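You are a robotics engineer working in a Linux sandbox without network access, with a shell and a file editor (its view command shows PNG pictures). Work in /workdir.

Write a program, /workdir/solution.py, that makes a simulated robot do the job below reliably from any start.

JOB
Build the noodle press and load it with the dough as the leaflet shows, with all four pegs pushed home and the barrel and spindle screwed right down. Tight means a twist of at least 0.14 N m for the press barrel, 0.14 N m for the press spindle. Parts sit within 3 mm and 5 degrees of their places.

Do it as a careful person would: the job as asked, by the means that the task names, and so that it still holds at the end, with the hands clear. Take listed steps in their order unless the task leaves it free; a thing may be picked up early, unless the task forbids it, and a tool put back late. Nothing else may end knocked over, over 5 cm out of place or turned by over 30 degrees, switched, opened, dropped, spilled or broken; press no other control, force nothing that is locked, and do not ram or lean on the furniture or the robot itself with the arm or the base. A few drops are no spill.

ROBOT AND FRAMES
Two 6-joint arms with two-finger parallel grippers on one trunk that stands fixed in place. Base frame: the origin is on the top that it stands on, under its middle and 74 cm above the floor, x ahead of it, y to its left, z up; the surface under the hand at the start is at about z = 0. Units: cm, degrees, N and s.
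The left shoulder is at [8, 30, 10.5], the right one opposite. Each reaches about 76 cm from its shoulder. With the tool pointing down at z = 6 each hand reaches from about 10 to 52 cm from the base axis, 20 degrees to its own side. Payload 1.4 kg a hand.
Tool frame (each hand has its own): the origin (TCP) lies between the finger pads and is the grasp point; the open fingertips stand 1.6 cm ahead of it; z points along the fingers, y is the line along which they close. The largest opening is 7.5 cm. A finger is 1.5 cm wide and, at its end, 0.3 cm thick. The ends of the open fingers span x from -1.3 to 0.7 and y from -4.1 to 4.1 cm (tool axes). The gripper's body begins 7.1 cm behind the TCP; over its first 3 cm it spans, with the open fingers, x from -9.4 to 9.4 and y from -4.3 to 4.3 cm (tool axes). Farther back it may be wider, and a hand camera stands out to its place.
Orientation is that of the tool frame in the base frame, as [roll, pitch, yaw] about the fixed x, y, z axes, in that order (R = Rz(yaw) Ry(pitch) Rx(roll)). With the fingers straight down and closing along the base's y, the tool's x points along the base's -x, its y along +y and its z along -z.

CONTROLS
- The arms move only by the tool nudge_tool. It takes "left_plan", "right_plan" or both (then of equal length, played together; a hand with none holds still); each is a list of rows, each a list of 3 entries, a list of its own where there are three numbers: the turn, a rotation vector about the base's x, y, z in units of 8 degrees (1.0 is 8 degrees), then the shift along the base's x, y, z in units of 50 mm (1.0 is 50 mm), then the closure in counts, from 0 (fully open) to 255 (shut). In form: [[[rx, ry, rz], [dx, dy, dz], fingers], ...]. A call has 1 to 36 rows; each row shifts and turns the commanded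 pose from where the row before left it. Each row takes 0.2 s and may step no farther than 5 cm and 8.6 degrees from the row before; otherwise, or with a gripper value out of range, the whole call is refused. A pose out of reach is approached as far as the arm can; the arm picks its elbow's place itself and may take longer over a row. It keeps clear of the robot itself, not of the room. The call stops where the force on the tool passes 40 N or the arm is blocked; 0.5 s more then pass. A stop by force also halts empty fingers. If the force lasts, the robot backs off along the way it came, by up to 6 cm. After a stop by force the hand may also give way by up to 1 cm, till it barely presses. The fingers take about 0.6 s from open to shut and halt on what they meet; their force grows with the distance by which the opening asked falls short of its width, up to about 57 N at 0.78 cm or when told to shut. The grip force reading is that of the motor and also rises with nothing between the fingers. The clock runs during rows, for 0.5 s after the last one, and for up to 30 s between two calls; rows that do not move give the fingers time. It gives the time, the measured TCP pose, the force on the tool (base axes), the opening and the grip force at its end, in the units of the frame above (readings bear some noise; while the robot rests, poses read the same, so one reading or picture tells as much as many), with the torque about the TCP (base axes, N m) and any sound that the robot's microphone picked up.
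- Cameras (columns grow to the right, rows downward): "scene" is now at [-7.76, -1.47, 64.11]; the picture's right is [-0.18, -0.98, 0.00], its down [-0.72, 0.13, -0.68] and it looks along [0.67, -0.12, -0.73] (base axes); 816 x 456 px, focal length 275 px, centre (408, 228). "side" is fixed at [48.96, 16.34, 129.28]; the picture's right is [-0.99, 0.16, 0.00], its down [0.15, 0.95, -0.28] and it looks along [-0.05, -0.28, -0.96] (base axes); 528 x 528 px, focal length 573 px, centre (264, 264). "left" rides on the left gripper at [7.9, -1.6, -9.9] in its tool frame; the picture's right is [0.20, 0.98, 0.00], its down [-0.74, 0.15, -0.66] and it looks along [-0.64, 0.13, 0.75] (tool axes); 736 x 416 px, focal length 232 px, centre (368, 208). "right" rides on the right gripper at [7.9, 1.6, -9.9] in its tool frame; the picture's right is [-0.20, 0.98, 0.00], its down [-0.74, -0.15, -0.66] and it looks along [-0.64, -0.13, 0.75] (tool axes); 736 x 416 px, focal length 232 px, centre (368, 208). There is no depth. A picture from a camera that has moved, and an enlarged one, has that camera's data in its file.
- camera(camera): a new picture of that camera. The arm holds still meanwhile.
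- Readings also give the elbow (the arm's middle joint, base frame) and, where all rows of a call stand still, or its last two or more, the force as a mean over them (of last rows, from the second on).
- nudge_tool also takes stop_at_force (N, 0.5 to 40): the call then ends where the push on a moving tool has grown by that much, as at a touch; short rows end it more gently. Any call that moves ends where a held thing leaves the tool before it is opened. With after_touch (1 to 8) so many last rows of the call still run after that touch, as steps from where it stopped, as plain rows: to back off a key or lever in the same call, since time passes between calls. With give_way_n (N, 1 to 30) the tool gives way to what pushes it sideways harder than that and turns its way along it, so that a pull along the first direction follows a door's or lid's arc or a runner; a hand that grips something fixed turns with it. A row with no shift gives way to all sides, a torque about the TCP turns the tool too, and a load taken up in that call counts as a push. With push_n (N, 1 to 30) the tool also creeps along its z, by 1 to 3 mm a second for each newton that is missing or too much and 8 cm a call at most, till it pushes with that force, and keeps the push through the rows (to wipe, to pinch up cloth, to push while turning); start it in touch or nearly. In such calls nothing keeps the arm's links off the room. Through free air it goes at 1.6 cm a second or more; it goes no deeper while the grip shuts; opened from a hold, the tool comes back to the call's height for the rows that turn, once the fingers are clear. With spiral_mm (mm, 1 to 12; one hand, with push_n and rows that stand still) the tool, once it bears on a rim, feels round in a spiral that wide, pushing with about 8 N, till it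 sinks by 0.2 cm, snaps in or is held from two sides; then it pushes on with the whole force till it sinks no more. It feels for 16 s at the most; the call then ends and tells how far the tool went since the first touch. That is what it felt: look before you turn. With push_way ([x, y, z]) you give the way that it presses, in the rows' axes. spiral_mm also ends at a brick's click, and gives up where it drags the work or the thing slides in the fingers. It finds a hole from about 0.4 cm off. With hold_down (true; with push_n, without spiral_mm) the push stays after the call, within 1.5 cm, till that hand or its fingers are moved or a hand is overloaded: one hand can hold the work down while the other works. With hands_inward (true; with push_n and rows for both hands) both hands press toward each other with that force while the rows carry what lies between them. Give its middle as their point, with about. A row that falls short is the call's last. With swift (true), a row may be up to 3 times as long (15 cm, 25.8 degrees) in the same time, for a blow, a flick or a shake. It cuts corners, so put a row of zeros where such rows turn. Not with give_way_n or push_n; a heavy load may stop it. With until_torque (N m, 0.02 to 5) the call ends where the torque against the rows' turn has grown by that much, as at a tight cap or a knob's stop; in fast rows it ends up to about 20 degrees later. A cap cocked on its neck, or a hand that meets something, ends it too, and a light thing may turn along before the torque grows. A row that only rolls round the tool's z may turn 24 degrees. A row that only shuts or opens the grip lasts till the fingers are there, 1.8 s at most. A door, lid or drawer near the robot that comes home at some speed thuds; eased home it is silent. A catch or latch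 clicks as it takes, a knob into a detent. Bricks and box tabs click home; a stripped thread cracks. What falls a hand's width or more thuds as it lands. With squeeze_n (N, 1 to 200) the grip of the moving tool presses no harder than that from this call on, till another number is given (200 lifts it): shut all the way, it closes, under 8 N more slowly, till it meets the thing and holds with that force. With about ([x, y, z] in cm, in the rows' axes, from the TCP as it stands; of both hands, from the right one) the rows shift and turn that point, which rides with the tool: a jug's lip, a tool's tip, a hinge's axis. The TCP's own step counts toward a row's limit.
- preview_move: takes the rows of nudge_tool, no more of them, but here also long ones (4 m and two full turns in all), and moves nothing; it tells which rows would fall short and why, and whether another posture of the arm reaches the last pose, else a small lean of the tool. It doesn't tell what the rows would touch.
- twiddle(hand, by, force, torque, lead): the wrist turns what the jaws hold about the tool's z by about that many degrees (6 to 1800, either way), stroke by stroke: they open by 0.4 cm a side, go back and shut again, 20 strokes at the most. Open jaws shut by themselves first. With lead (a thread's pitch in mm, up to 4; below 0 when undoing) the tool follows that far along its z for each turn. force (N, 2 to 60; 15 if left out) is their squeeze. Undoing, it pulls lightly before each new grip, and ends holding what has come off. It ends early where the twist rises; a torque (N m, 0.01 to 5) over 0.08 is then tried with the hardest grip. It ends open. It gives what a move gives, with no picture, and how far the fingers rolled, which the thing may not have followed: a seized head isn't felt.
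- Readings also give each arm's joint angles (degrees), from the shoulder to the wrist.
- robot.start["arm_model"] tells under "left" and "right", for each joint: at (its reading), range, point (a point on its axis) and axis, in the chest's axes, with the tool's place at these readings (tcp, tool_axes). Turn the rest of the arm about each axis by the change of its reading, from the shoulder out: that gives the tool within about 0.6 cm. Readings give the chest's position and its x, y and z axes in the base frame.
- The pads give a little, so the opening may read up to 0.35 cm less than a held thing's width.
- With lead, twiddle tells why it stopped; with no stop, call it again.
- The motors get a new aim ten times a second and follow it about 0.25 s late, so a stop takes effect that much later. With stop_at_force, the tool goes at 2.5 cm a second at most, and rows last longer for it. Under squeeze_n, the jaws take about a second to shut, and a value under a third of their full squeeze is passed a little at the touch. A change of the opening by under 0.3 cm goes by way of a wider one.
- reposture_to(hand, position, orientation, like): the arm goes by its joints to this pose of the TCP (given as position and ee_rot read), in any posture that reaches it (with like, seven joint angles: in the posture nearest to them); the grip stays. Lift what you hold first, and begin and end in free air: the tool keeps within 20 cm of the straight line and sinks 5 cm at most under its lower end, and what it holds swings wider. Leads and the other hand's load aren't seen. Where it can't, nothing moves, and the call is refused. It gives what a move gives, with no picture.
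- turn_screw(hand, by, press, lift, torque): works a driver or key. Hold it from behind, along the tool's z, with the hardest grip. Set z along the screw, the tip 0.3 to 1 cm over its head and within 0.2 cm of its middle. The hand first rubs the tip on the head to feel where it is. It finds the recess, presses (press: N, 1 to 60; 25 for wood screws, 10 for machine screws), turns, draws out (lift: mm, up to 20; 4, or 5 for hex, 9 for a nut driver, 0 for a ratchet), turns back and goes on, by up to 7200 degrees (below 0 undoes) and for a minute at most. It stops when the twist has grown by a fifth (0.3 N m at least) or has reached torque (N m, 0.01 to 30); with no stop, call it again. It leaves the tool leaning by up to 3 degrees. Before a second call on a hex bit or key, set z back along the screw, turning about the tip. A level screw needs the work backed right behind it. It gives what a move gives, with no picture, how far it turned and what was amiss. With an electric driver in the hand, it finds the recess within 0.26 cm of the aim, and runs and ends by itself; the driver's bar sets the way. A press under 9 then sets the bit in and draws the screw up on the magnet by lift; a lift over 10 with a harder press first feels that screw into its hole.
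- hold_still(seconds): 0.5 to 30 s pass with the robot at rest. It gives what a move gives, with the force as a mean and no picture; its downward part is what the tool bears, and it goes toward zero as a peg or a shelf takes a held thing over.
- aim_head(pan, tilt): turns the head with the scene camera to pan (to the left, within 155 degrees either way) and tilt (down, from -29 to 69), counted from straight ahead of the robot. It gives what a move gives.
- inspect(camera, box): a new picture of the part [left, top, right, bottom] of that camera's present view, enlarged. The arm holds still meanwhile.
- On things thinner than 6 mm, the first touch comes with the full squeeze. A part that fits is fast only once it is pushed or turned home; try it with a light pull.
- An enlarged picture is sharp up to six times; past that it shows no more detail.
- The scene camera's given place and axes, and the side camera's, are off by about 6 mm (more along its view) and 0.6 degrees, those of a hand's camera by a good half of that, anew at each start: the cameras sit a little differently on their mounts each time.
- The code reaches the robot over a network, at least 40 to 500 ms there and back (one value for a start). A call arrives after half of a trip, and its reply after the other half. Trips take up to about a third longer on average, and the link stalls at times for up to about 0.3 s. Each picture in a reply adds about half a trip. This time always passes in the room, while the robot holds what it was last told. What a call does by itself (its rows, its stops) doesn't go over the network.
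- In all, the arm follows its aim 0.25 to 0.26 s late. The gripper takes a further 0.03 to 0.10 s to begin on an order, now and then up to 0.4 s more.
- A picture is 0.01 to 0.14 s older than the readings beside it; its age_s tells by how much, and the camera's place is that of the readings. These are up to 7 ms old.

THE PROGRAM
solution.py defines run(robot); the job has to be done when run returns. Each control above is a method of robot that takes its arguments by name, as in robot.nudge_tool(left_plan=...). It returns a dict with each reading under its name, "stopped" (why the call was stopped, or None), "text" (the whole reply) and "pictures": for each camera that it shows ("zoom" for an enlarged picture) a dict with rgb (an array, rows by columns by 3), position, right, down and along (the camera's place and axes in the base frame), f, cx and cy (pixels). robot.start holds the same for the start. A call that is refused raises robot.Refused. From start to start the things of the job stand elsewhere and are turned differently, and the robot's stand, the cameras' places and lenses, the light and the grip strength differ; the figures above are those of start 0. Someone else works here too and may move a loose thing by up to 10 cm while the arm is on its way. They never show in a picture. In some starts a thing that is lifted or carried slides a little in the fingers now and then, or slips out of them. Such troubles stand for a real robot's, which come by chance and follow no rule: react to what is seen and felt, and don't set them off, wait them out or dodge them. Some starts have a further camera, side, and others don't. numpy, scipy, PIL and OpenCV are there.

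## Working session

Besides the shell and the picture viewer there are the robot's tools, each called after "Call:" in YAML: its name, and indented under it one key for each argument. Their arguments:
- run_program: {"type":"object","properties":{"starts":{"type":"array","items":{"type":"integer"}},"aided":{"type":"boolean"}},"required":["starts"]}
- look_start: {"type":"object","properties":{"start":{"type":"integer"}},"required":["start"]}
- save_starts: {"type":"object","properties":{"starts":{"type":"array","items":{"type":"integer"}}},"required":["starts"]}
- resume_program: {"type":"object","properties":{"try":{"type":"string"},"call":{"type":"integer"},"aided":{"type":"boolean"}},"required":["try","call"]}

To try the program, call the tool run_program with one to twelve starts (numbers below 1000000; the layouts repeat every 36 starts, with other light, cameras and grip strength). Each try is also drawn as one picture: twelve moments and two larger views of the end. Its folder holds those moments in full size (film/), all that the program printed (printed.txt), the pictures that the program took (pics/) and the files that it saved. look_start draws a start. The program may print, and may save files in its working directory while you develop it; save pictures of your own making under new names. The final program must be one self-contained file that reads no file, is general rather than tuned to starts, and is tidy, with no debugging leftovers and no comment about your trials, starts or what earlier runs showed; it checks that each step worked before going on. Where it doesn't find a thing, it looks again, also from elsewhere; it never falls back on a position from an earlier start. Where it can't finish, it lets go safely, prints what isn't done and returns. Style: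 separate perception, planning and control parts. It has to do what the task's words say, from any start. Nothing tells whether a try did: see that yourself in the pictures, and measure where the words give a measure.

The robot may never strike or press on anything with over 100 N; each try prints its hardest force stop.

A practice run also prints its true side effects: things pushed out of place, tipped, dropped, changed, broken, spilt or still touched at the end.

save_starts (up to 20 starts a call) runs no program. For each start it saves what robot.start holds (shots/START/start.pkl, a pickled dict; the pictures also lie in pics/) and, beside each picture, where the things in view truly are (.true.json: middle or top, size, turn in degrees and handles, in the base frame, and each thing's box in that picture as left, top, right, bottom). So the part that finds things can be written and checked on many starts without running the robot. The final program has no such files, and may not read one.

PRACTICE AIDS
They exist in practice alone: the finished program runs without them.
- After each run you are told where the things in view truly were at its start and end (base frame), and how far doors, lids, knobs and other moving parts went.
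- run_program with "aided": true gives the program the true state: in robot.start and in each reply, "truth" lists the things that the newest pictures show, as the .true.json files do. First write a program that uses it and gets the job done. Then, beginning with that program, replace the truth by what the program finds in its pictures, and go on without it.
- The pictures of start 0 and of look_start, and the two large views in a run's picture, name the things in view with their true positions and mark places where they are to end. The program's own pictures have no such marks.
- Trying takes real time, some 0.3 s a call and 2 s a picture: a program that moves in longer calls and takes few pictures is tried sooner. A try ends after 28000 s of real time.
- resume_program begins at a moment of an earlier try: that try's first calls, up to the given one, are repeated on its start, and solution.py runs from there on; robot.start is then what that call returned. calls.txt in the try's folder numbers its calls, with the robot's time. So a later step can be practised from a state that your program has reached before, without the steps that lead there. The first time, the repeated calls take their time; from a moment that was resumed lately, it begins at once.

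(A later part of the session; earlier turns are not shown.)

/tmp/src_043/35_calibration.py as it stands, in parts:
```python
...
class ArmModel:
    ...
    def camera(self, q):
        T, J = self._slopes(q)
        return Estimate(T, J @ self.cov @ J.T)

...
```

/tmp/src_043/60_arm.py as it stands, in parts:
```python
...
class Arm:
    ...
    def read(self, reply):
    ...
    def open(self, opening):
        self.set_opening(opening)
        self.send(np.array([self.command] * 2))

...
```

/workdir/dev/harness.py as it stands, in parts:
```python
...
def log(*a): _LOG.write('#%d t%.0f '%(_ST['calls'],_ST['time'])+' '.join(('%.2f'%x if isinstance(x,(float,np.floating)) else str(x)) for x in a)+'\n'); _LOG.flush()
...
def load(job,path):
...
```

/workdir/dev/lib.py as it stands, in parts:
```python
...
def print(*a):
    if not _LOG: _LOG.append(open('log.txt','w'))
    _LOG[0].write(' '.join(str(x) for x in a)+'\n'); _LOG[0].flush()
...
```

```bash
cd /workdir; ls runs/043_start17/v*; ls runs/043_start17/film; python - <<'EOF'
import cv2,numpy as np
im=cv2.imread('/workdir/runs/043_start17/v0445.jpg'); print(im.shape)
cv2.imwrite('/workdir/pics/a.jpg',cv2.resize(im,None,fx=0.7,fy=0.7,interpolation=cv2.INTER_AREA))
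EOF
cat src/22_hand.py | sed -n 1,60p
```

```text
runs/043_start17/v0053.jpg
runs/043_start17/v0418.jpg
runs/043_start17/v0445.jpg
runs/043_start17/v0453.jpg
00_0s.png
01_61s.png
02_107s.png
03_175s.png
04_281s.png
05_392s.png
06_601s.png
07_783s.png
08_859s.png
09_1060s.png
10_1239s.png
11_1514s.png
(1216, 2176, 3)


# ======================================================================
# Models: the hand and the arm
# ======================================================================

OPEN = 7.5
FINGER_FRONT = [(0.65, 1.55, 0.3), (0.6, -1.2, 0.8), (0.6, -5.2, 2.45), (0.6, -6.2, 2.5)]    # x, z, thickness
FINGER_BACK = [(-0.45, 1.55, 0.3), (-1.4, 0.5, 0.4), (-3.0, -1.25, 0.7), (-6.0, -3.6, 1.6), (-9.4, -4.8, 2.4)]


def finger_outline():
    """The edges of the open fingers that their own camera sees against the background."""
    shape = Shape(0.17)
    for side in (-1, 1):
        for chain in ([(0.594, 0.405, 1.0), (0.623, 0.785, -1.216), (0.597, 2.461, -5.2)],
                      [(-1.4, 0.009, 0.515), (-3.0, 0.106, -1.253), (-5.0, 0.252, -3.5)]):
            points = (np.array(chain) + [0, OPEN / 2, 0]) * [1, side, 1]
                shape.line(a, b)
        shape.mark([[0.703, side * (OPEN / 2 + 0.214), 1.39]], [0, 1, 0], 4.0)
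    shape.corners.append(shape.points)
    return shape


def hand_shape(opening):
    """The hand's bulk, as far as it hides things from cameras."""
    shape = Shape().block((-9.5, -4.4, -8.2), (0.8, 4.4, -6.2)).block((-7.6, -3.2, -20), (-1.2, 3.2, -8.2))
    for side in (-1, 1):
        for outline in (FINGER_FRONT[:2] + FINGER_BACK[:3], FINGER_FRONT[1:] + FINGER_BACK[2:]):
            shape.solid([(x, side * (opening / 2 + t * k), z) for x, z, t in outline for k in (0, 1)])
    return shape


def _finger_points():
    """Points on the edges of the finger on the side of +y, with the hand shut."""
    chains = [along([(x, k * t, z) for x, z, t in edge], spacing)
              for edge, spacing in ((FINGER_FRONT, 1.0), (FINGER_BACK, 1.1)) for k in (0, 1)]
    chains.append(along([(0.6, 2.5, -6), (-9.4, 2.5, -6)], 1.5))
    chains.append(along([(-1.0, 0.75, -1.0), (-3.0, 1.7, -3.6), (-5.0, 2.3, -5.0)], 1.3))
    return np.concatenate(chains)


FINGER_POINTS = _finger_points()
PALM_BALLS = np.concatenate([      # x, y, z, radius
    along([(0, -3.6, -7.2, 1), (0, 3.6, -7.2, 1), (-8.7, 3.6, -7.2, 1), (-8.7, -3.6, -7.2, 1),
           (-1.5, -3.6, -7.2, 1)], 2),
    along([(-4.4, 0, -10, 3.3), (-4.4, 0, -17, 3.3)], 2.5), [(-8, 0, -9.2, 2)]])
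LINK_BALLS = {      # by the joint that carries them
    1: along([(0, 0, 13, 4.3), (-1, 0, 26.4, 5.2)], 5),
    2: along([(-5, 0, 1, 4.8), (-6, 0, 12, 3.9), (-6, 0, 24.5, 3.9)], 4),
    3: np.array([(0, 0, 3.5, 4.0), (0, 0, 7.4, 3.8), (-4.5, 0, 7.4, 3.9), (-7.5, 0, 7.4, 3.9)])}
CAMERA_PLACE = np.array([7.9, 1.6, -9.9])      # on the right hand; the left one is its mirror image


def camera_balls(place):
    """Balls round a hand camera at this place in the tool frame, and round its stalk."""
    centre = np.asarray(place) + [0.7, 0, -0.8]
    return np.r_[along([(0, 0, -11.8, 0.9), np.r_[centre + [-1.5, 0, -0.3], 0.9]], 2), [np.r_[centre, 1.7]]]
```

View /workdir/pics/a.jpg

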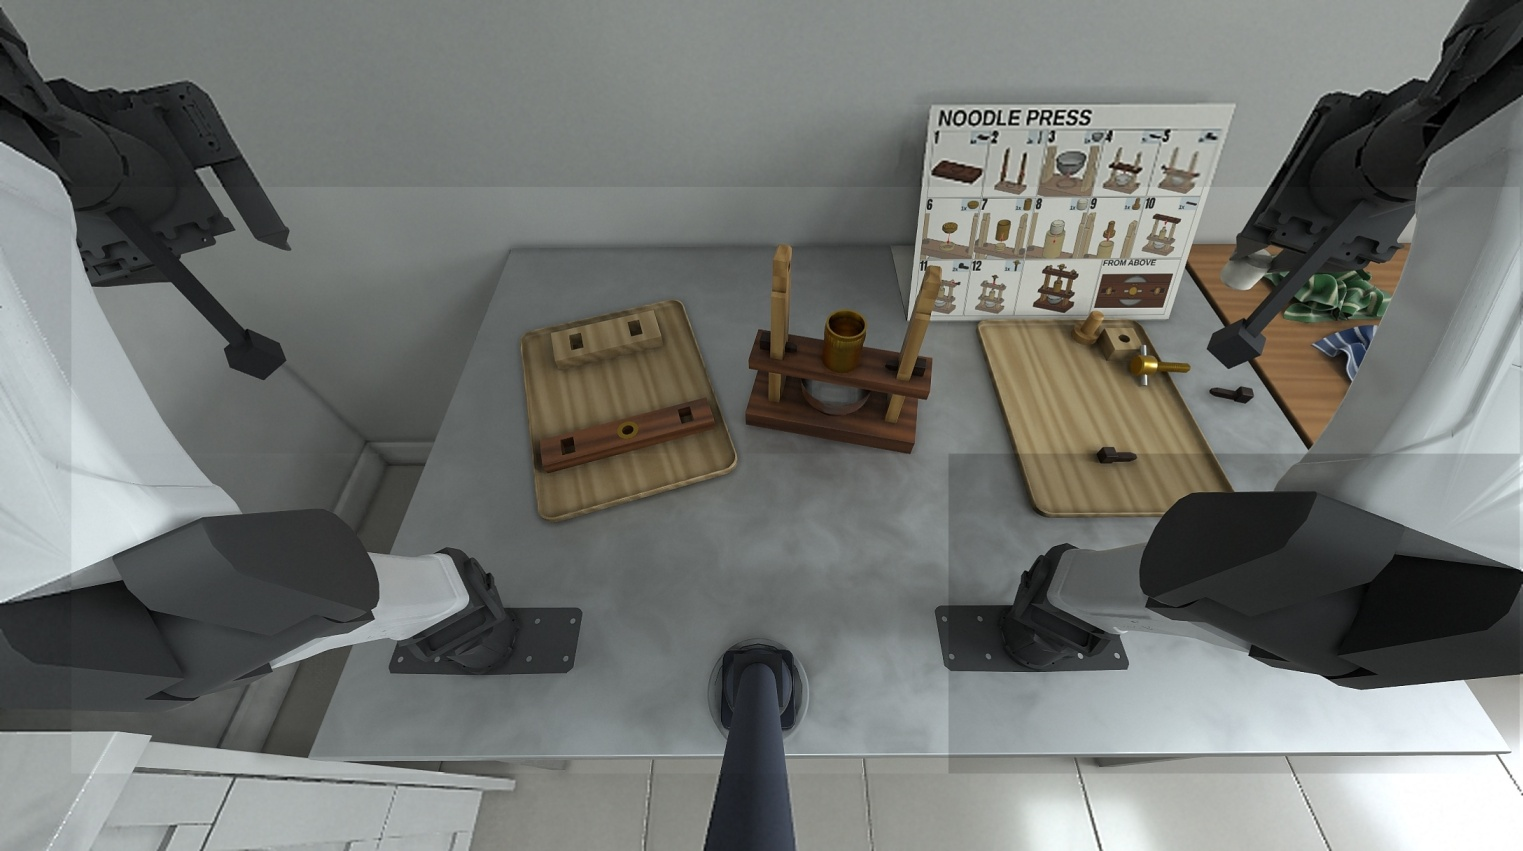

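```bash
cd /workdir; python - <<'EOF'
import cv2,numpy as np
im=cv2.imread('/workdir/runs/043_start17/v0445.jpg')
a=cv2.resize(im[300:470,1680:1900],None,fx=4,fy=4,interpolation=cv2.INTER_CUBIC)
b=cv2.imread('/workdir/runs/043_start17/k0460.jpg')[:,736:]
b=cv2.resize(b,None,fx=680/416,fy=680/416)
cv2.imwrite('/workdir/pics/a.jpg',np.concatenate([a,b[:680]],1))
EOF
grep -h "op [0-9.]* *$" runs/0[34]*/log.txt >/dev/null; for r in runs/03[5-9]_start* runs/04[0-3]_start*; do python - $r <<'EOF'
import sys,re
L=open(sys.argv[1]+'/log.txt').read().split('\n')
on=False
for i,l in enumerate(L):
    if 'PLAN' in l: on=' dough ' in l
    if on and ('STOPPED' in l or 'MISHAP' in l or 'TEXT' in l): print(sys.argv[1][5:],l[:230])
EOF
done
```

```text
036_start1 #617 t1555 STOPPED stopped in row 3 (right hand): the held thing left the tool; the commanded pose is now the measured one
036_start1 #617 t1555 MISHAP Mishap stopped in row 3 (right hand): the held thing left the tool; the commanded pose is now the measured one send < shut < pick < make < take_for < fit_part < insist
036_start1 #630 t1582 TEXT ['heard: thud', 'heard: thud']
036_start1 #640 t1611 MISHAP Mishap the dough is not where it was approach < pick < make < take_for < fit_part < insist
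036_start1 #658 t1649 STOPPED stopped in row 3 (right hand): the held thing left the tool; the commanded pose is now the measured one
036_start1 #658 t1649 MISHAP Mishap stopped in row 3 (right hand): the held thing left the tool; the commanded pose is now the measured one send < shut < pick < make < take_for < fit_part < insist
036_start1 #671 t1676 TEXT ['heard: thud', 'heard: thud']
036_start8 #547 t1137 MISHAP Mishap the dough and its place are not both in sight line_up < insert < fit_part < insist
036_start8 #573 t1177 MISHAP Mishap the dough is not where it was approach < pick < make < take_for < fit_part < insist
036_start8 #598 t1223 MISHAP Mishap the dough and its place are not both in sight line_up < insert < fit_part < insist
039_start18 #436 t836 TEXT ['heard: thud', 'heard: thud']
039_start18 #437 t838 MISHAP Mishap the part has left the fingers send < follow < _go < travel < insert < fit_part < do_step < insist
039_start7 #529 t1027 TEXT ['heard: thud', 'heard: thud']
039_start7 #530 t1029 MISHAP Mishap the part has left the fingers send < follow < _go < travel < insert < fit_part < do_step < insist
039_start7 #560 t1076 MISHAP Stuck the dough is not found move_to_seat < take_for < fit_part < do_step < insist
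039_start7 #602 t1150 MISHAP Mishap the dough is not where it was approach < pick < make < take_for < fit_part < do_step < insist
039_start7 #641 t1227 MISHAP Mishap the dough is not where it was approach < pick < make < take_for < fit_part < do_step < insist
039_start7 #705 t1371 STOPPED stopped in row 6 (right hand): the held thing left the tool; the commanded pose is now the measured one
039_start7 #706 t1374 MISHAP Mishap stopped in row 6 (right hand): the held thing left the tool; the commanded pose is now the measured one send < follow < trace < slide < pick < make < take_for < fit_part < do_step < insist
039_start7 #759 t1493 MISHAP Mishap the dough is not where it was approach < pick < make < take_for < fit_part < do_step < insist
039_start7 #812 t1612 MISHAP Mishap the dough is not where it was approach < pick < make < take_for < fit_part < do_step < insist
039_start8 #472 t890 MISHAP Mishap the dough is not where it was approach < pick < make < take_for < fit_part < do_step < insist
040_start22 #402 t756 STOPPED stopped in row 7 (right hand): the held thing left the tool; the commanded pose is now the measured one
040_start22 #403 t758 MISHAP Mishap stopped in row 7 (right hand): the held thing left the tool; the commanded pose is now the measured one send < follow < trace < slide < push_in < insert < fit_part < do_step < insist
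040_start24 #495 t1015 MISHAP Mishap the dough is not as it was approach < pick < make < take_for < fit_part < do_step < insist
040_start24 #530 t1107 TEXT ['right hand out of reach, approached as far as the arm can: row 4 (row 4: joint 4 at its end (1 is at the shoulder); short by 1.2 cm and 2.0 degrees)']
040_start24 #531 t1108 TEXT ['right hand out of reach, approached as far as the arm can: row 2 (row 2: joint 4 at its end (1 is at the shoulder); short by 1.5 cm and 8.0 degrees)']
040_start24 #534 t1118 TEXT ['right hand out of reach, approached as far as the arm can: row 1 (row 1: joint 4 at its end (1 is at the shoulder); short by 0.7 cm and 1.0 degrees)']
042_start7 #544 t1074 MISHAP Stuck the dough is not found move_to_seat < take_for < fit_part < do_step < insist
042_start7 #586 t1148 MISHAP Mishap the dough is not where it was approach < pick < make < take_for < fit_part < do_step < insist
042_start7 #624 t1216 MISHAP Mishap the dough is not where it was approach < pick < make < take_for < fit_part < do_step < insist
042_start7 #686 t1352 STOPPED stopped in row 3 (right hand): the held thing left the tool; the commanded pose is now the measured one
042_start7 #687 t1355 MISHAP Mishap stopped in row 3 (right hand): the held thing left the tool; the commanded pose is now the measured one send < follow < trace < slide < pick < make < take_for < fit_part < do_step < insist
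042_start7 #725 t1426 TEXT ['heard: thud', 'heard: thud']
042_start7 #736 t1466 MISHAP Stuck no arm can take the dough and bring it to its place move_to_seat < take_for < fit_part < do_step < insist
043_start17 #409 t805 MISHAP Mishap the dough is not as it was approach < pick < make < take_for < fit_part < do_step < insist
043_start17 #436 t848 MISHAP Mishap the part has left the fingers send < shake_loose < lower_dough < insert < fit_part < do_step < insist
043_start17 #454 t868 TEXT ['heard: thud', 'heard: thud']
043_start24 #403 t781 MISHAP Mishap the dough is not as it was approach < pick < make < take_for < fit_part < do_step < insist
043_start4 #466 t1017 STOPPED stopped in row 8 (right hand): the held thing left the tool; the commanded pose is now the measured one
043_start4 #467 t1020 MISHAP Mishap stopped in row 8 (right hand): the held thing left the tool; the commanded pose is now the measured one send < follow < trace < slide < lower_dough < insert < fit_part < do_step < insist
043_start4 #479 t1038 MISHAP Mishap the dough is not where it seemed to be examine < take_for < fit_part < do_step < insist
```

View /workdir/pics/a.jpg

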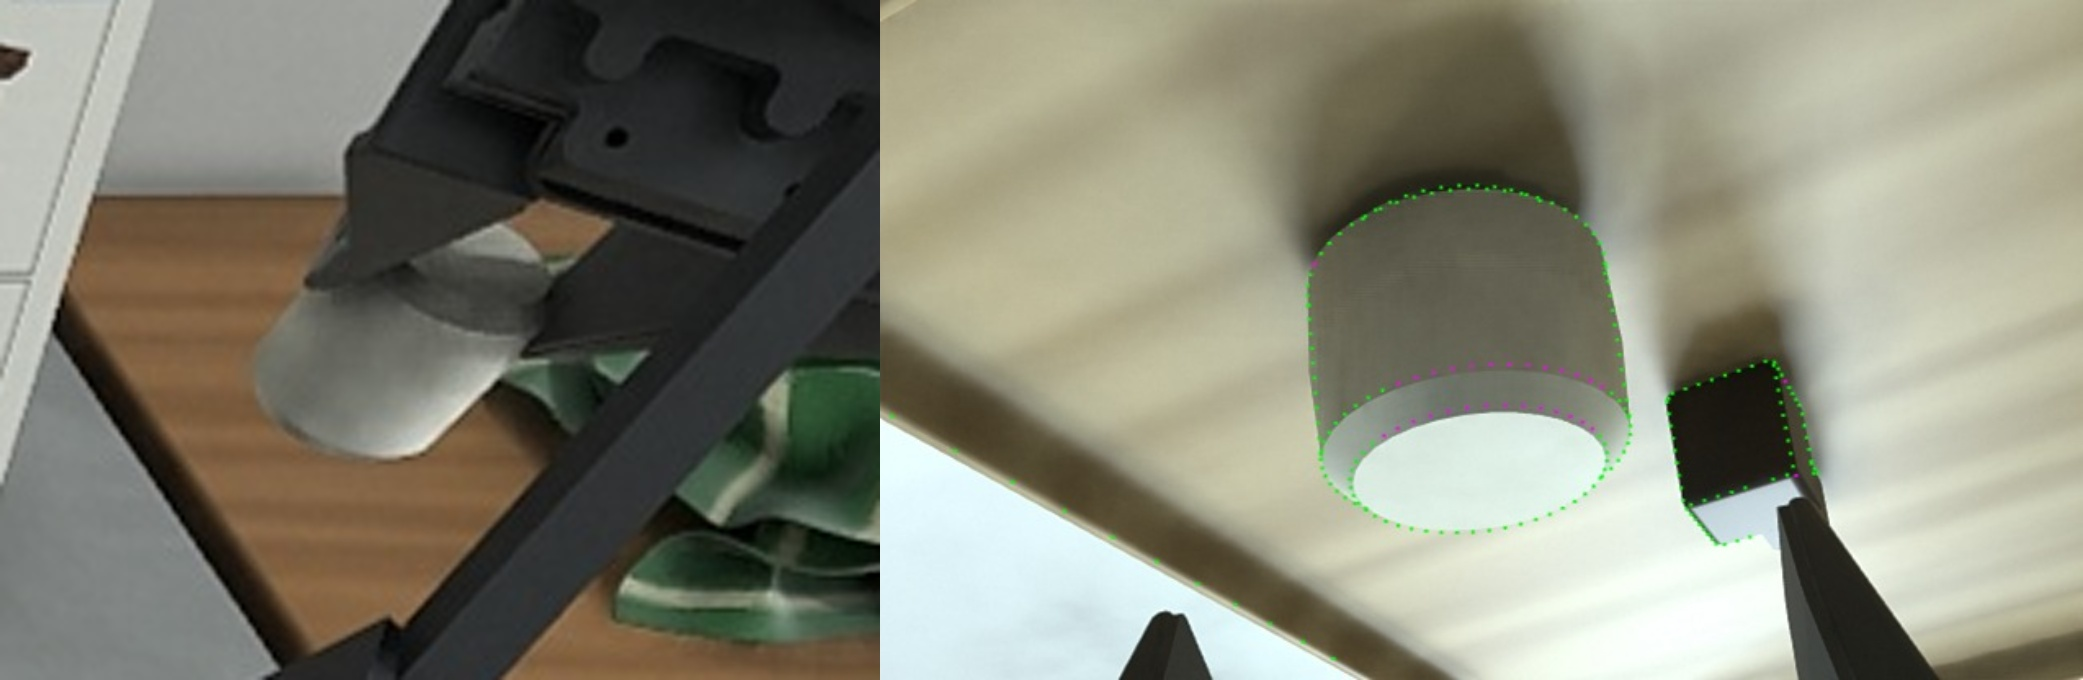

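```bash
cd /workdir; cat > solution.py <<'EOF'
import cv2, numpy as np
def run(robot):
    w=robot.camera(camera='scene')['pictures']['scene']
    p=np.array([38.0,-10.0,17.5])-w['position']; z=p@w['along']; u=w['cx']+w['f']*(p@w['right'])/z; v=w['cy']+w['f']*(p@w['down'])/z
    box=[int(u-68),int(v-38),int(u+68),int(v+38)]
    ims=[]
    for i in range(10):
        r=robot.nudge_tool(right_plan=[[[0,0,0],[0,0,-0.05 if i else 0],255],[[0,0,0],[0,0,0],255]])
        a=robot.inspect(camera='scene',box=box); b=robot.inspect(camera='right',box=[300,90,440,220])
        t=[x for x in b.get('truth',[]) if 'dough' in x['name'] or 'barrel' in x['name']]
        print(i,r['right_position'],r['right_opening'],r['right_finger_force'],r['right_wrist_force'],r['stopped'],[(x['name'][-5:],x.get('centre') or x.get('middle')) for x in t])
        A=a['pictures']['zoom']['rgb']; B=b['pictures']['zoom']['rgb']
        ims.append(np.concatenate([cv2.resize(A[:,200:616],(365,400)),cv2.resize(B,(int(400*B.shape[1]/B.shape[0]),400))],1))
    cv2.imwrite('seq.jpg',np.concatenate([np.concatenate(ims[2:6]),np.concatenate(ims[6:])],1)[...,::-1])
EOF
```

```text
(no output)
```

Call:
resume_program:
  try: "043_start17"
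  call: 434
  aided: true

```text
start 17: the program ran to its end; ended at 859 s after 31 calls; force stops 0; side effects: np dough is still touched; picture: runs/044_start17/film.png
truly, at the start (base frame, cm): press base middle [58.5, -12.7, 1.6], turned 15.0 degrees; press post middle [48.6, 27.6, 13.3], turned -72.0 degrees; press post middle [51.4, 19.0, 13.3], turned -72.0 degrees; steel bowl middle [22.7, -9.1, 2.2], turned -145.0 degrees; press bed middle [41.0, 20.4, 1.8], turned -72.0 degrees; noodle die middle [43.5, -43.2, 1.3], turned 116.0 degrees; rice dough middle [34.2, -58.2, 1.9], turned 151.0 degrees; press plunger middle [51.0, -50.9, 2.9], turned -85.0 degrees; press beam middle [32.4, 17.6, 1.5], turned -72.0 degrees; press peg middle [28.7, -47.8, 1.4], turned -90.0 degrees; press peg middle [39.5, -68.3, 0.9], turned 73.0 degrees; press peg middle [23.7, -47.8, 1.4], turned -90.0 degrees; press peg middle [14.5, -58.2, 0.9], turned -4.0 degrees; press barrel middle [34.0, -46.3, 3.6], turned -156.0 degrees; press spindle middle [43.4, -59.2, 2.1], turned 176.0 degrees; frame tray middle [39.6, 19.9, 1.4], turned -72.0 degrees
truly, at the end (base frame, cm): press base middle [37.8, -10.6, 1.6], turned 77.0 degrees; press post middle [39.6, -2.8, 13.4], turned -103.0 degrees; press post middle [36.0, -18.4, 13.4], turned -103.0 degrees; steel bowl middle [37.7, -10.6, 5.0], turned -146.0 degrees; press bed middle [37.8, -10.6, 10.1], turned -103.0 degrees; noodle die middle [37.8, -10.6, 11.6], turned 172.0 degrees; rice dough middle [37.8, -10.6, 16.2], turned -123.0 degrees; press plunger middle [51.0, -50.9, 2.9], turned -85.0 degrees; press beam middle [32.4, 17.6, 1.5], turned -72.0 degrees; press peg middle [28.7, -47.8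, 1.4], turned -90.0 degrees; press peg middle [39.5, -68.3, 0.9], turned 73.0 degrees; press peg middle [39.7, -2.7, 11.5], turned -103.0 degrees; press peg middle [35.9, -18.5, 11.5], turned 77.0 degrees; press barrel middle [37.8, -10.6, 13.7], turned 161.0 degrees; press spindle middle [43.4, -59.2, 2.1], turned 176.0 degrees; frame tray middle [39.6, 19.9, 1.4], turned -72.0 degrees
0 [37.21, -10.18, 20.5] 3.31 0.8 [0.9, 0.5, 0.3] None [('dough', [37.3, -10.5, 18.8]), ('arrel', [37.8, -10.6, 13.7])]
1 [37.18, -10.12, 20.32] 3.31 0.5 [-0.1, 1.1, 0.3] None [('dough', [37.3, -10.5, 18.7]), ('arrel', [37.8, -10.6, 13.7])]
2 [37.22, -10.19, 20.05] 3.31 0.8 [0.0, 0.8, -0.9] None [('dough', [37.3, -10.5, 18.4]), ('arrel', [37.8, -10.6, 13.7])]
3 [37.22, -10.13, 19.79] 3.31 0.3 [0.5, 0.7, 0.5] None [('dough', [37.3, -10.5, 18.1]), ('arrel', [37.8, -10.6, 13.7])]
4 [37.19, -10.13, 19.61] 3.31 0.8 [0.3, 0.1, 0.3] None [('dough', [37.3, -10.5, 18.0]), ('arrel', [37.8, -10.6, 13.7])]
5 [37.19, -10.21, 19.46] 2.89 4.7 [1.5, 1.8, 0.7] None [('dough', [37.8, -10.6, 16.6]), ('arrel', [37.8, -10.6, 13.7])]
6 [37.15, -10.16, 19.41] 2.85 3.6 [0.0, 0.9, 3.2] None [('dough', [37.8, -10.6, 16.6]), ('arrel', [37.8, -10.6, 13.7])]
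7 [37.19, -10.22, 19.37] 2.85 2.7 [-0.3, 0.4, 1.5] None [('dough', [37.8, -10.6, 16.6]), ('arrel', [37.8, -10.6, 13.7])]
8 [37.18, -10.24, 19.35] 2.85 2.5 [-0.1, -0.7, 4.1] None [('dough', [37.8, -10.6, 16.6]), ('arrel', [37.8, -10.6, 13.7])]
9 [37.07, -10.27, 19.02] 2.85 3.4 [0.3, 0.2, 0.9] None [('dough', [37.8, -10.6, 16.2]), ('arrel', [37.8, -10.6, 13.7])]
```

View /workdir/runs/044_start17/seq.jpg

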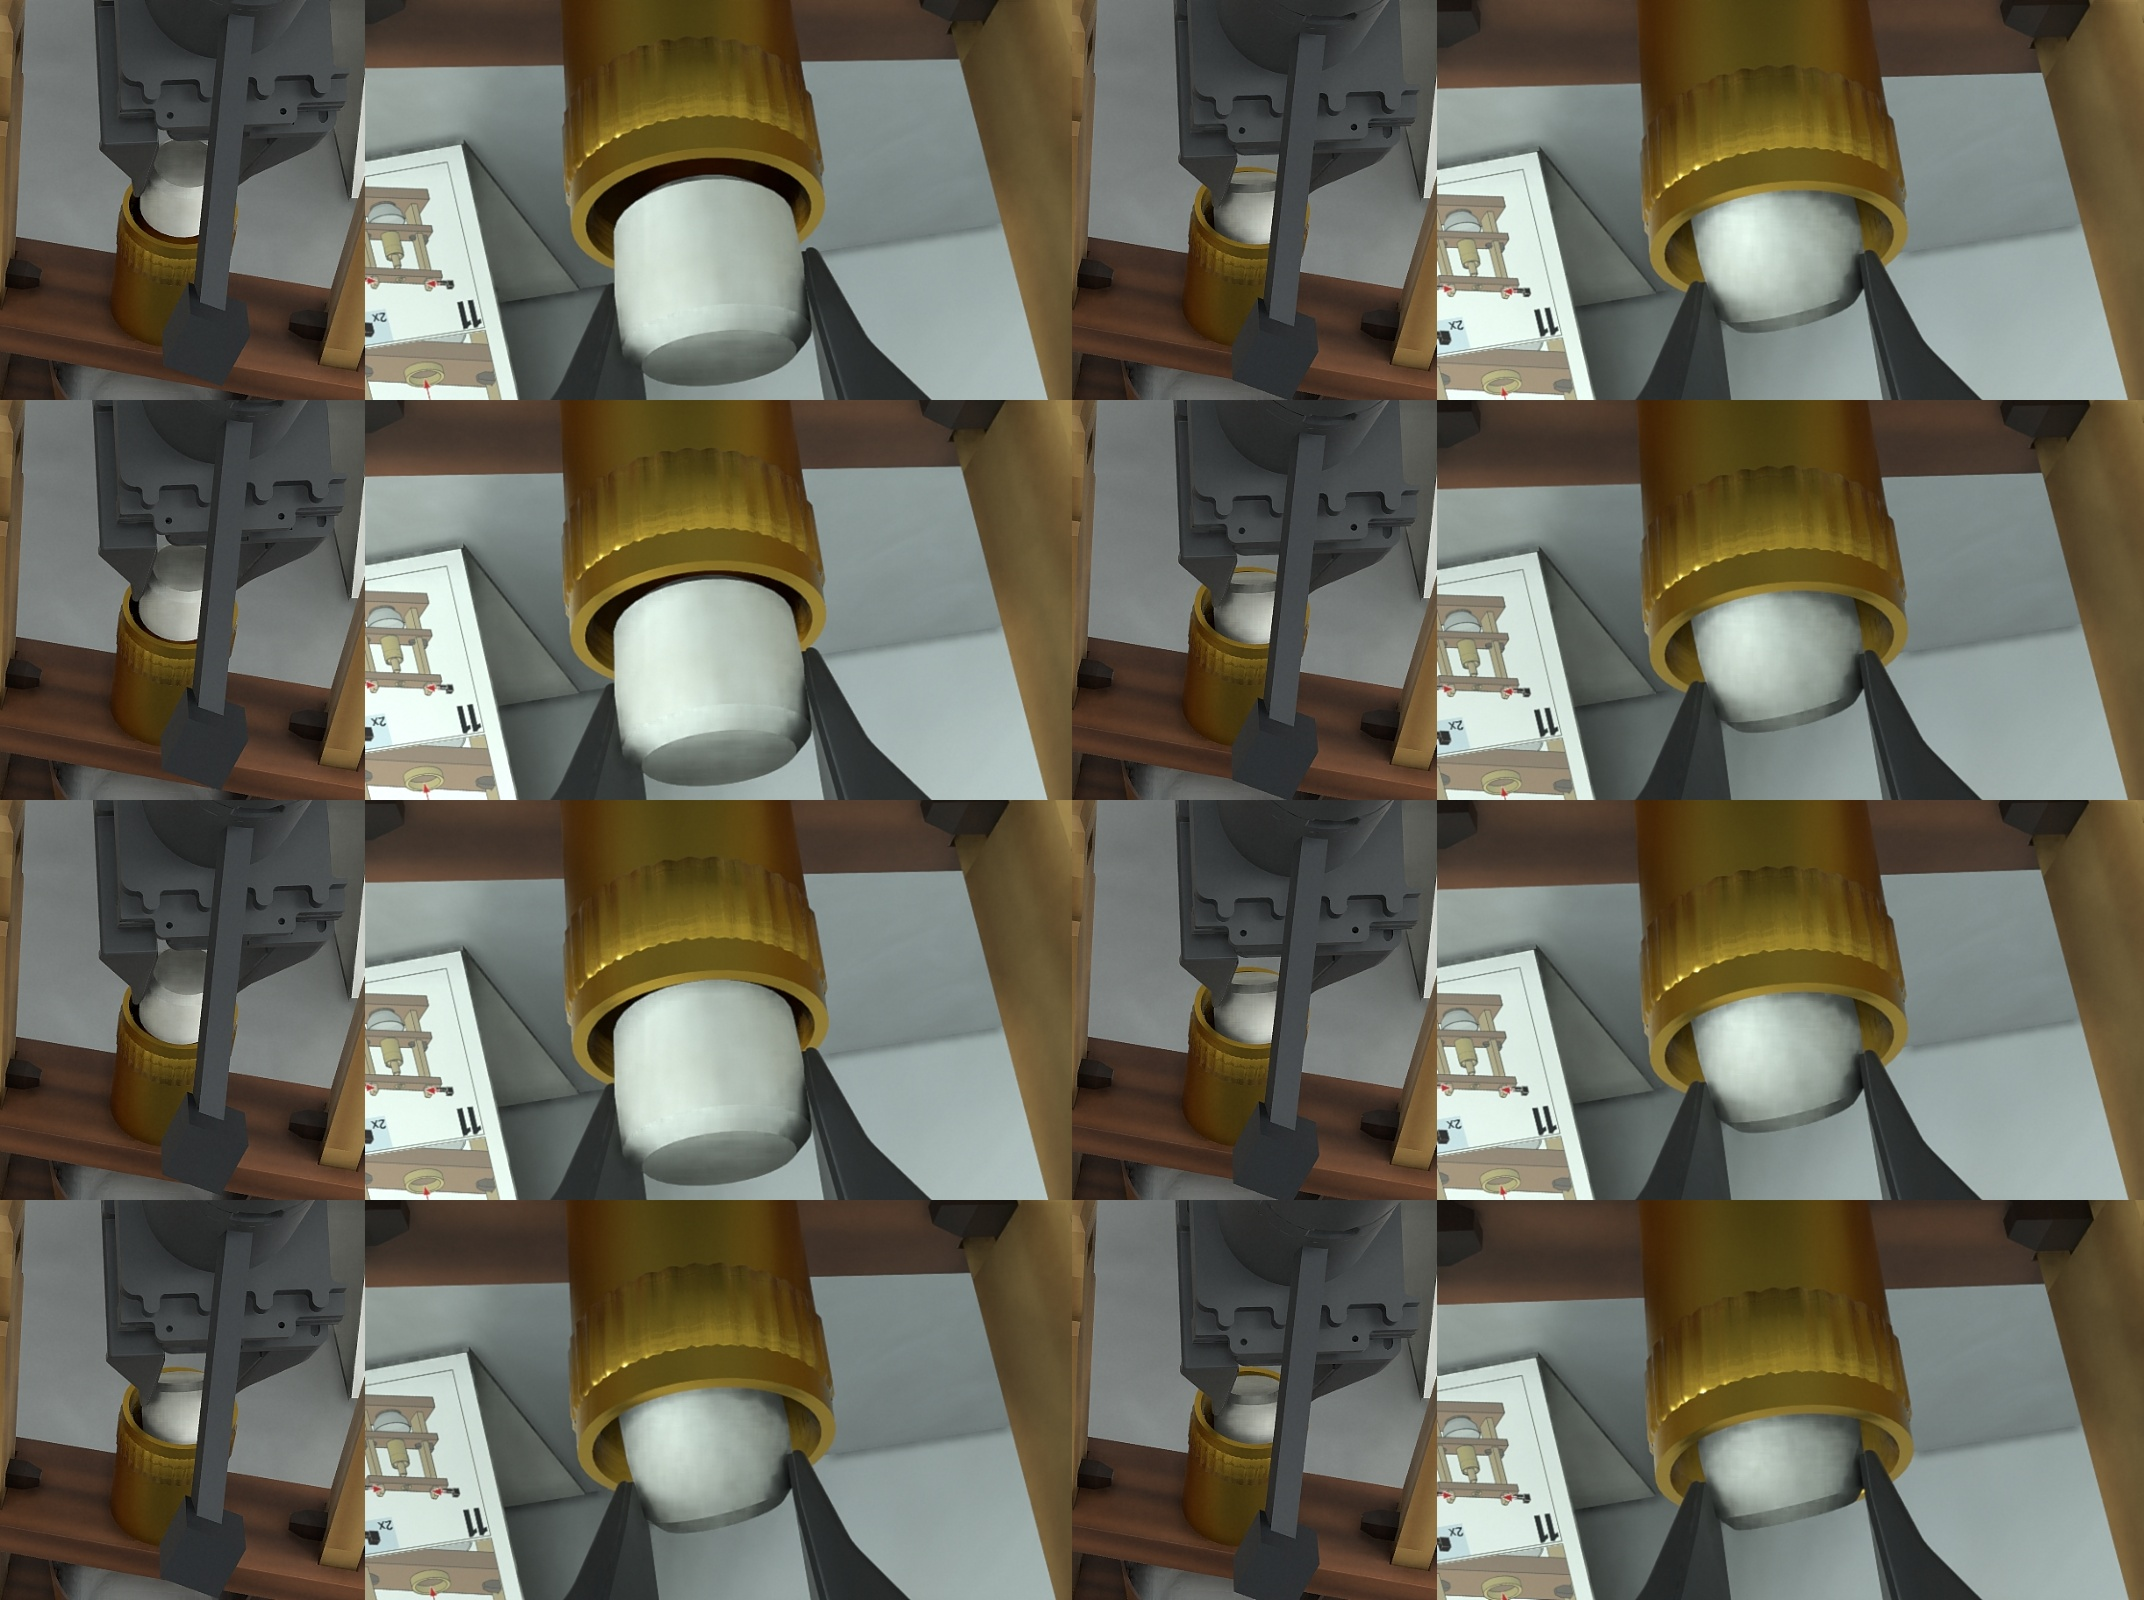

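```bash
cd /workdir; python - <<'EOF'
import json,glob
for s in (0,1,4,17,22,24):
    for f in glob.glob('shots/%d/**/*scene*.true.json'%s,recursive=True):
        d=json.load(open(f)); d=d if isinstance(d,list) else d.get('things',d)
        print(s,[ (t['name'],t.get('size')) for t in d if 'dough' in t['name'] or 'barrel' in t['name'] or 'plunger' in t['name']])
EOF
cat src/30_fit.py
```

```text
0 [('rice dough', [3.6, 3.6, 2.8]), ('press plunger', [3.8, 3.8, 4.8]), ('press barrel', [4.8, 4.8, 6.2])]
1 [('rice dough', [3.6, 3.6, 2.8]), ('press plunger', [3.8, 3.8, 4.8]), ('press barrel', [4.8, 4.8, 6.2])]
4 [('rice dough', [3.6, 3.6, 2.8]), ('press plunger', [3.8, 3.8, 4.8]), ('press barrel', [4.8, 4.8, 6.2])]
17 [('rice dough', [3.6, 3.6, 2.8]), ('press plunger', [3.8, 3.8, 4.8]), ('press barrel', [4.8, 4.8, 6.2])]
22 [('rice dough', [3.6, 3.6, 2.8]), ('press plunger', [3.8, 3.8, 4.8]), ('press barrel', [4.8, 4.8, 6.2])]
24 [('rice dough', [3.6, 3.6, 2.8]), ('press plunger', [3.8, 3.8, 4.8]), ('press barrel', [4.8, 4.8, 6.2])]


# ======================================================================
# Perception: fitting the models to the edges in pictures
# ======================================================================

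class View:
    """A picture with the place of the camera that took it."""
    COLOUR_AXES = np.array([[0.3, 0.5, 0.2], [1.3, -1.3, 0.0], [0.5, 0.5, -1.0]])
    FINE = 16      # steps of a smoothed picture in one grey level

    def __init__(self, picture, camera, covers=(), riders=()):
        self.rgb = picture['rgb']
        self.f = float(picture['f'])
        self.centre = np.array([picture['cx'], picture['cy']], float) - 0.5
        self.size = np.array(self.rgb.shape[1::-1])
        self.camera = camera
        self.covers = list(covers)     # (shape, pose, margin) of what may stand in the way
        self.riders = list(riders)     # the same for what rides with the camera, in its frame
        self._smooth, self._edges = {}, {}

    def seen_from(self, camera, covers):
        """The same picture in another frame."""
        other = copy.copy(self)
        other.camera, other.covers, other.riders = camera, covers, list(self.riders)
        return other

    @property
    def eye(self):
        return self.camera.T[:3, 3]

    def local(self, points):
        return (np.asarray(points, float) - self.eye) @ self.camera.T[:3, :3]

    def project(self, points):
        p = self.local(points)
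        return self.centre + self.f * p[..., :2] / np.maximum(p[..., 2:], 1e-3)

    def rays(self, pixels):
        p = (np.asarray(pixels, float) - self.centre) / self.f
        return np.concatenate([p, np.ones(p.shape[:-1] + (1,))], -1) @ self.camera.T[:3, :3].T

    def on_plane(self, pixels, z):
        rays = self.rays(pixels)
        return self.eye + rays * ((z - self.eye[2]) / np.minimum(rays[..., 2:], -1e-3))

    def inside(self, pixels, border=3):
        return np.all((pixels >= border) & (pixels <= self.size - 1 - border), -1)

    def pixels_per_cm(self, point):
        return self.f / max(self.local(point)[2], 3.0)

    def smooth(self, blur):
        """Brightness and two colour differences, blurred by about so many pixels."""
        blur = 0.7 * 1.6 ** max(0, round(np.log(max(blur, 0.7) / 0.7) / np.log(1.6)))
        if blur not in self._smooth:
            image = cv2.transform(self.rgb.astype(np.int16), self.FINE * self.COLOUR_AXES)
            self._smooth[blur] = cv2.GaussianBlur(image, (0, 0), blur)
        return self._smooth[blur]

    def edge_map(self, cell):
        """The edges, in cells of about so many pixels."""
        level = max(0, round(np.log(max(cell, 1)) / np.log(1.6)))
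        if level not in self._edges:
            self._edges[level] = EdgeMap(self, 1.6 ** level)
        return self._edges[level]

    def covered(self, points):
        hidden = np.zeros(len(points), bool)
        for shape, T, margin in self.covers + [(shape, self.camera.T @ T, m) for shape, T, m in self.riders]:
            back = inverse(T)
            hidden |= shape.hides(apply(back, self.eye), apply(back, points), margin)
        return hidden


class EdgeMap:
    """Coarse maps of edge strength by direction, for searching a wider area."""
    DIRECTIONS = 8

    def __init__(self, view, cell):
        self.cell = cell
        image = cv2.resize(view.smooth(0.7 * cell), None, fx=1 / cell, fy=1 / cell)
        gx, gy = (cv2.Sobel(image, cv2.CV_32F, *d) / (3 * view.FINE) for d in ((1, 0), (0, 1)))
        xx, xy, yy = (gx * gx).sum(2), (gx * gy).sum(2), (gy * gy).sum(2)
        total = np.sqrt(xx + yy)
        maps = []
        for angle in np.arange(self.DIRECTIONS) * np.pi / self.DIRECTIONS:
            c, s = float(np.cos(angle)), float(np.sin(angle))
            aligned = (c * c * xx + 2 * c * s * xy + s * s * yy) / (xx + yy + 1e-3)
            strength = total / (total + 20) * aligned ** 3
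            maps.append(np.pad(cv2.GaussianBlur(strength, (0, 0), 0.8) - 0.6 * cv2.GaussianBlur(strength, (0, 0), 4), 1))
        self.maps = np.array(maps, np.float16)

    def at(self, pixels, tangents):
        """How strong an edge there is at these pixels along these tangents."""
        cells = np.clip((pixels + 0.5) / self.cell + 1, 0, np.array(self.maps.shape[:0:-1]) - 1).astype(int)
        ways = np.round(np.arctan2(tangents[..., 0], -tangents[..., 1]) / np.pi * self.DIRECTIONS).astype(int)
        return self.maps[ways % self.DIRECTIONS, cells[..., 1], cells[..., 0]].astype(np.float32)


def sample(image, pixels):
    """The image's values at pixels given as an array of shape (rows, columns, 2)."""
    return cv2.remap(image, pixels.astype(np.float32), None, cv2.INTER_LINEAR, borderMode=cv2.BORDER_REPLICATE)


class Sight:
    """One shape as one view shows it."""
    CONTRAST = 9.0      # a step of so many grey levels counts as half an edge

    def __init__(self, view, shape, pose, others=()):
        self.view, self.shape, self.pose = view, shape, pose
        self.others = others           # (shape, estimate) of fitted things that may hide this one

    def trace(self):
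        """Works out which edge points are in sight, and their normals in the picture."""
        view, T = self.view, self.pose.T
        eye = apply(inverse(T), view.eye)
        points, tangents, weights = self.shape.edges(eye)
        world = apply(T, points)
        pixels = view.project(world)
        along = view.project(world + 0.1 * tangents @ T[:3, :3].T) - pixels
        stretch = np.linalg.norm(along, axis=1) * view.local(world)[:, 2] / (0.1 * view.f)
        keep = np.flatnonzero(view.inside(pixels) & (view.local(world)[:, 2] > 2) & (stretch > 0.15))
        keep = keep[~self.shape.hides(eye, points[keep])]
        keep = keep[~self.hidden(world[keep])]
        self.points, self.pixels = points[keep], pixels[keep]
        self.along = unit(along[keep])
        self.normals = self.along[:, ::-1] * [-1, 1]
        outline = self.shape.on_outline(eye, self.points, tangents[keep])
        self.weights = np.where(outline, 1.0, 0.6 * weights[keep]) * np.minimum(stretch[keep] + 0.2, 1)
        self.support = np.zeros(len(keep))
        return len(keep)

    def hidden(self, points):
        """Which points lie behind other things."""
        hidden = self.view.covered(points)
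        for shape, other in self.others:
            back = inverse(other.T)
            hidden |= shape.hides(apply(back, self.view.eye), apply(back, points))
        return hidden

    def search(self, reach):
        """Finds the three strongest edges within reach (pixels) across each point."""
        step = max(reach / 8, 0.6)
        count = int(np.ceil(reach / step)) + 3
        offsets = np.arange(-count, count + 1) * step
        image = self.view.smooth(step * 0.8)
        line = self.pixels[:, None] + offsets[None, :, None] * self.normals[:, None]
        values = sum(sample(image, line + k * max(step, 1.5) * self.along[:, None]) / (3 * View.FINE) for k in (-1, 0, 1))
        rise = np.linalg.norm(values[:, 4:] + values[:, 3:-1] - values[:, 1:-3] - values[:, :-4], axis=2) / 2
        left, mid, right = rise[:, :-2], rise[:, 1:-1], rise[:, 2:]
        peaks = np.where((mid >= left) & (mid > right), mid, 0)
        fine = 0.5 * (left - right) / np.minimum(left - 2 * mid + right, -1e-3)
        best = np.argsort(-peaks, axis=1)[:, :3]
        found = np.take_along_axis(peaks, best, 1)
        self.offsets = np.take_along_axis(offsets[3:-3] + np.clip(fine, -0.5, 0.5) * step, best, 1)
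        self.strengths = (found / (found + self.CONTRAST)) ** 2

    def equations(self, sigma):
        """Residuals, their weights, and their gradients with respect to the world points."""
        view = self.view
        world = apply(self.pose.T, self.points)
        local = view.local(world)
        residuals = np.sum((view.project(world) - self.pixels) * self.normals, 1)[:, None] - self.offsets
        likely = self.strengths * np.exp(-0.5 * (residuals / sigma) ** 2)
        share = likely / (likely.sum(1, keepdims=True) + 0.08)
        self.support = share.sum(1)
        residual = (share * residuals).sum(1) / np.maximum(self.support, 1e-9)
        slope = np.c_[self.normals, -np.sum(self.normals * local[:, :2], 1) / local[:, 2]] * view.f / local[:, 2:]
        return world, residual, self.weights * self.support, slope @ view.camera.T[:3, :3].T

    def quality(self):
        """The share of the outline and of the marked edges that the picture bears out."""
        if self.weights.sum() < 6:
            return 0.0
        return float(self.weights @ self.support / self.weights.sum())

    def scale(self):
        return self.view.pixels_per_cm(apply(self.pose.T, self.shape.vertices().mean(0)))


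def fit(sights, reaches=(0.4, 0.2, 0.1), priors=None):
    """Moves the unknown poses of things and cameras till the models lie on the pictures' edges.

    Each estimate ends with its new covariance. priors maps an estimate to the pose that it
    is expected at, if that is not where it begins."""
    unknown = []
    for sight in sights:
        for estimate in (sight.pose, sight.view.camera):
            if estimate.cov is not None and estimate not in unknown:
                unknown.append(estimate)
    slot = {estimate: slice(6 * k, 6 * k + 6) for k, estimate in enumerate(unknown)}
    expected = {estimate: (priors or {}).get(estimate, estimate.T).copy() for estimate in unknown}
    stiffness = {estimate: np.linalg.inv(estimate.cov) for estimate in unknown}
    size = 6 * len(unknown)
    H = None
    for stage, reach in enumerate(reaches):
        seen = [sight for sight in sights if sight.trace()]
        pixels = [max(reach * sight.scale(), 2.4 + 1.2 * (len(reaches) - 1 - stage)) for sight in seen]
        for sight, span in zip(seen, pixels):
            sight.search(span)
        for share in (0.6, 0.45, 0.35, 0.3):
            H, g = np.zeros((size, size)), np.zeros(size)
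            for estimate in unknown:
                H[slot[estimate], slot[estimate]] = stiffness[estimate]
                g[slot[estimate]] = stiffness[estimate] @ step_between(expected[estimate], estimate.T)
            for sight, span in zip(seen, pixels):
                world, residual, weight, slope = sight.equations(share * span)
                J = np.zeros((len(world), size))
                for estimate, sign in ((sight.pose, 1), (sight.view.camera, -1)):
                    if estimate in slot:
                        J[:, slot[estimate]] = sign * np.c_[np.cross(world - estimate.T[:3, 3], slope), slope]
                weight = weight / (0.9 ** 2 + (0.04 * sight.scale()) ** 2)
                H += J.T @ (J * weight[:, None])
                g += J.T @ (weight * residual)
            if size:
                step = -np.linalg.solve(H, g)
                for estimate in unknown:
                    estimate.T = moved(estimate.T, step[slot[estimate]])
    if size:
        cov = np.linalg.inv(H)
        for estimate in unknown:
            estimate.cov = cov[slot[estimate], slot[estimate]]
    return [sight.quality() for sight in sights]


def align(sights, estimate, count=1200):
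    """Searches all that its covariance allows for the pose of a camera or thing that lays the sights on edges."""
    sights = [sight for sight in sights if sight.trace()]
    if not sights:
        return
    view, random = sights[0].view, np.random.default_rng(0)
    points = np.concatenate([apply(sight.pose.T, sight.points) for sight in sights])
    tangents, weights = (np.concatenate([getattr(sight, name) for sight in sights]) for name in ('along', 'weights'))
    chosen = random.permutation(len(points))[:350]
    points, tangents, weights = points[chosen], tangents[chosen], weights[chosen]
    root = np.linalg.cholesky(estimate.cov)

    def pixels(draws):
        motions = moved(estimate.T, draws @ root.T) @ inverse(estimate.T)
        return view.project(apply(inverse(motions) if estimate is view.camera else motions, points))

    draws = np.r_[np.zeros((1, 6)), 1.2 * random.normal(size=(count, 6))]
    scatter = np.median(np.linalg.norm(pixels(draws[:50]) - view.project(points), axis=-1))
    for width in (0.45, 0.3, 0.2, 0.12, 0.07):
        edges = view.edge_map(np.clip(0.3 * width * scatter, 1.5, 8))
        score = edges.at(pixels(draws), tangents) @ weights / (weights.sum() + 10) - 0.002 * np.sum(draws ** 2, 1)
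        best = draws[np.argsort(-score)[:count // 30]]
        draws = np.r_[best, np.repeat(best, 12, 0) + width * random.normal(size=(12 * len(best), 6))]
    estimate.T = moved(estimate.T, root @ best[0])


def find_bar(sights, spindle):
    """Turns the spindle about its axis to where the views show its bar, and fits it there."""
    turns, scores = np.arange(-90, 90, 6), []
    for pose in map(Estimate, spindle.T @ rot_z(turns)):
        bars = [Sight(sight.view, SPINDLE_BAR, pose, [*sight.others, (sight.shape, pose)]) for sight in sights]
        fit(bars, (0.18,))
        scores.append(sum(bar.weights @ (bar.support - 0.4) for bar in bars))
    spindle.T = spindle.T @ rot_z(turns[np.argmax(scores + 3 * (np.abs(turns) < 15))])
    axis = np.r_[spindle.T[:3, 2], 0, 0, 0]
    spindle.cov = spread(0.05, 0.03) + np.outer(axis, axis) * (5 * RAD) ** 2
    quality = fit(sights, (0.18, 0.09))[-1]
    spindle.cov = None
    return quality


def locate(sights, estimate, doubts, reaches, good=0.74):
    """Fits one thing to its sights; while that fits badly, wider doubts are searched. Gives the quality."""
    start, results = estimate.T, []
    for stage, doubt in enumerate(doubts):
        estimate.T, estimate.cov = start, doubt
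        if stage:
            align(sights[-1:], estimate, 400)
        results.append((fit(sights, reaches, {estimate: start})[-1] - 0.02 * stage, estimate.T))
        if results[-1][0] > good:
            break
    quality, estimate.T = max(results, key=lambda result: result[0])
    estimate.cov = None
    fit(sights, reaches[-1:])
    return quality
```

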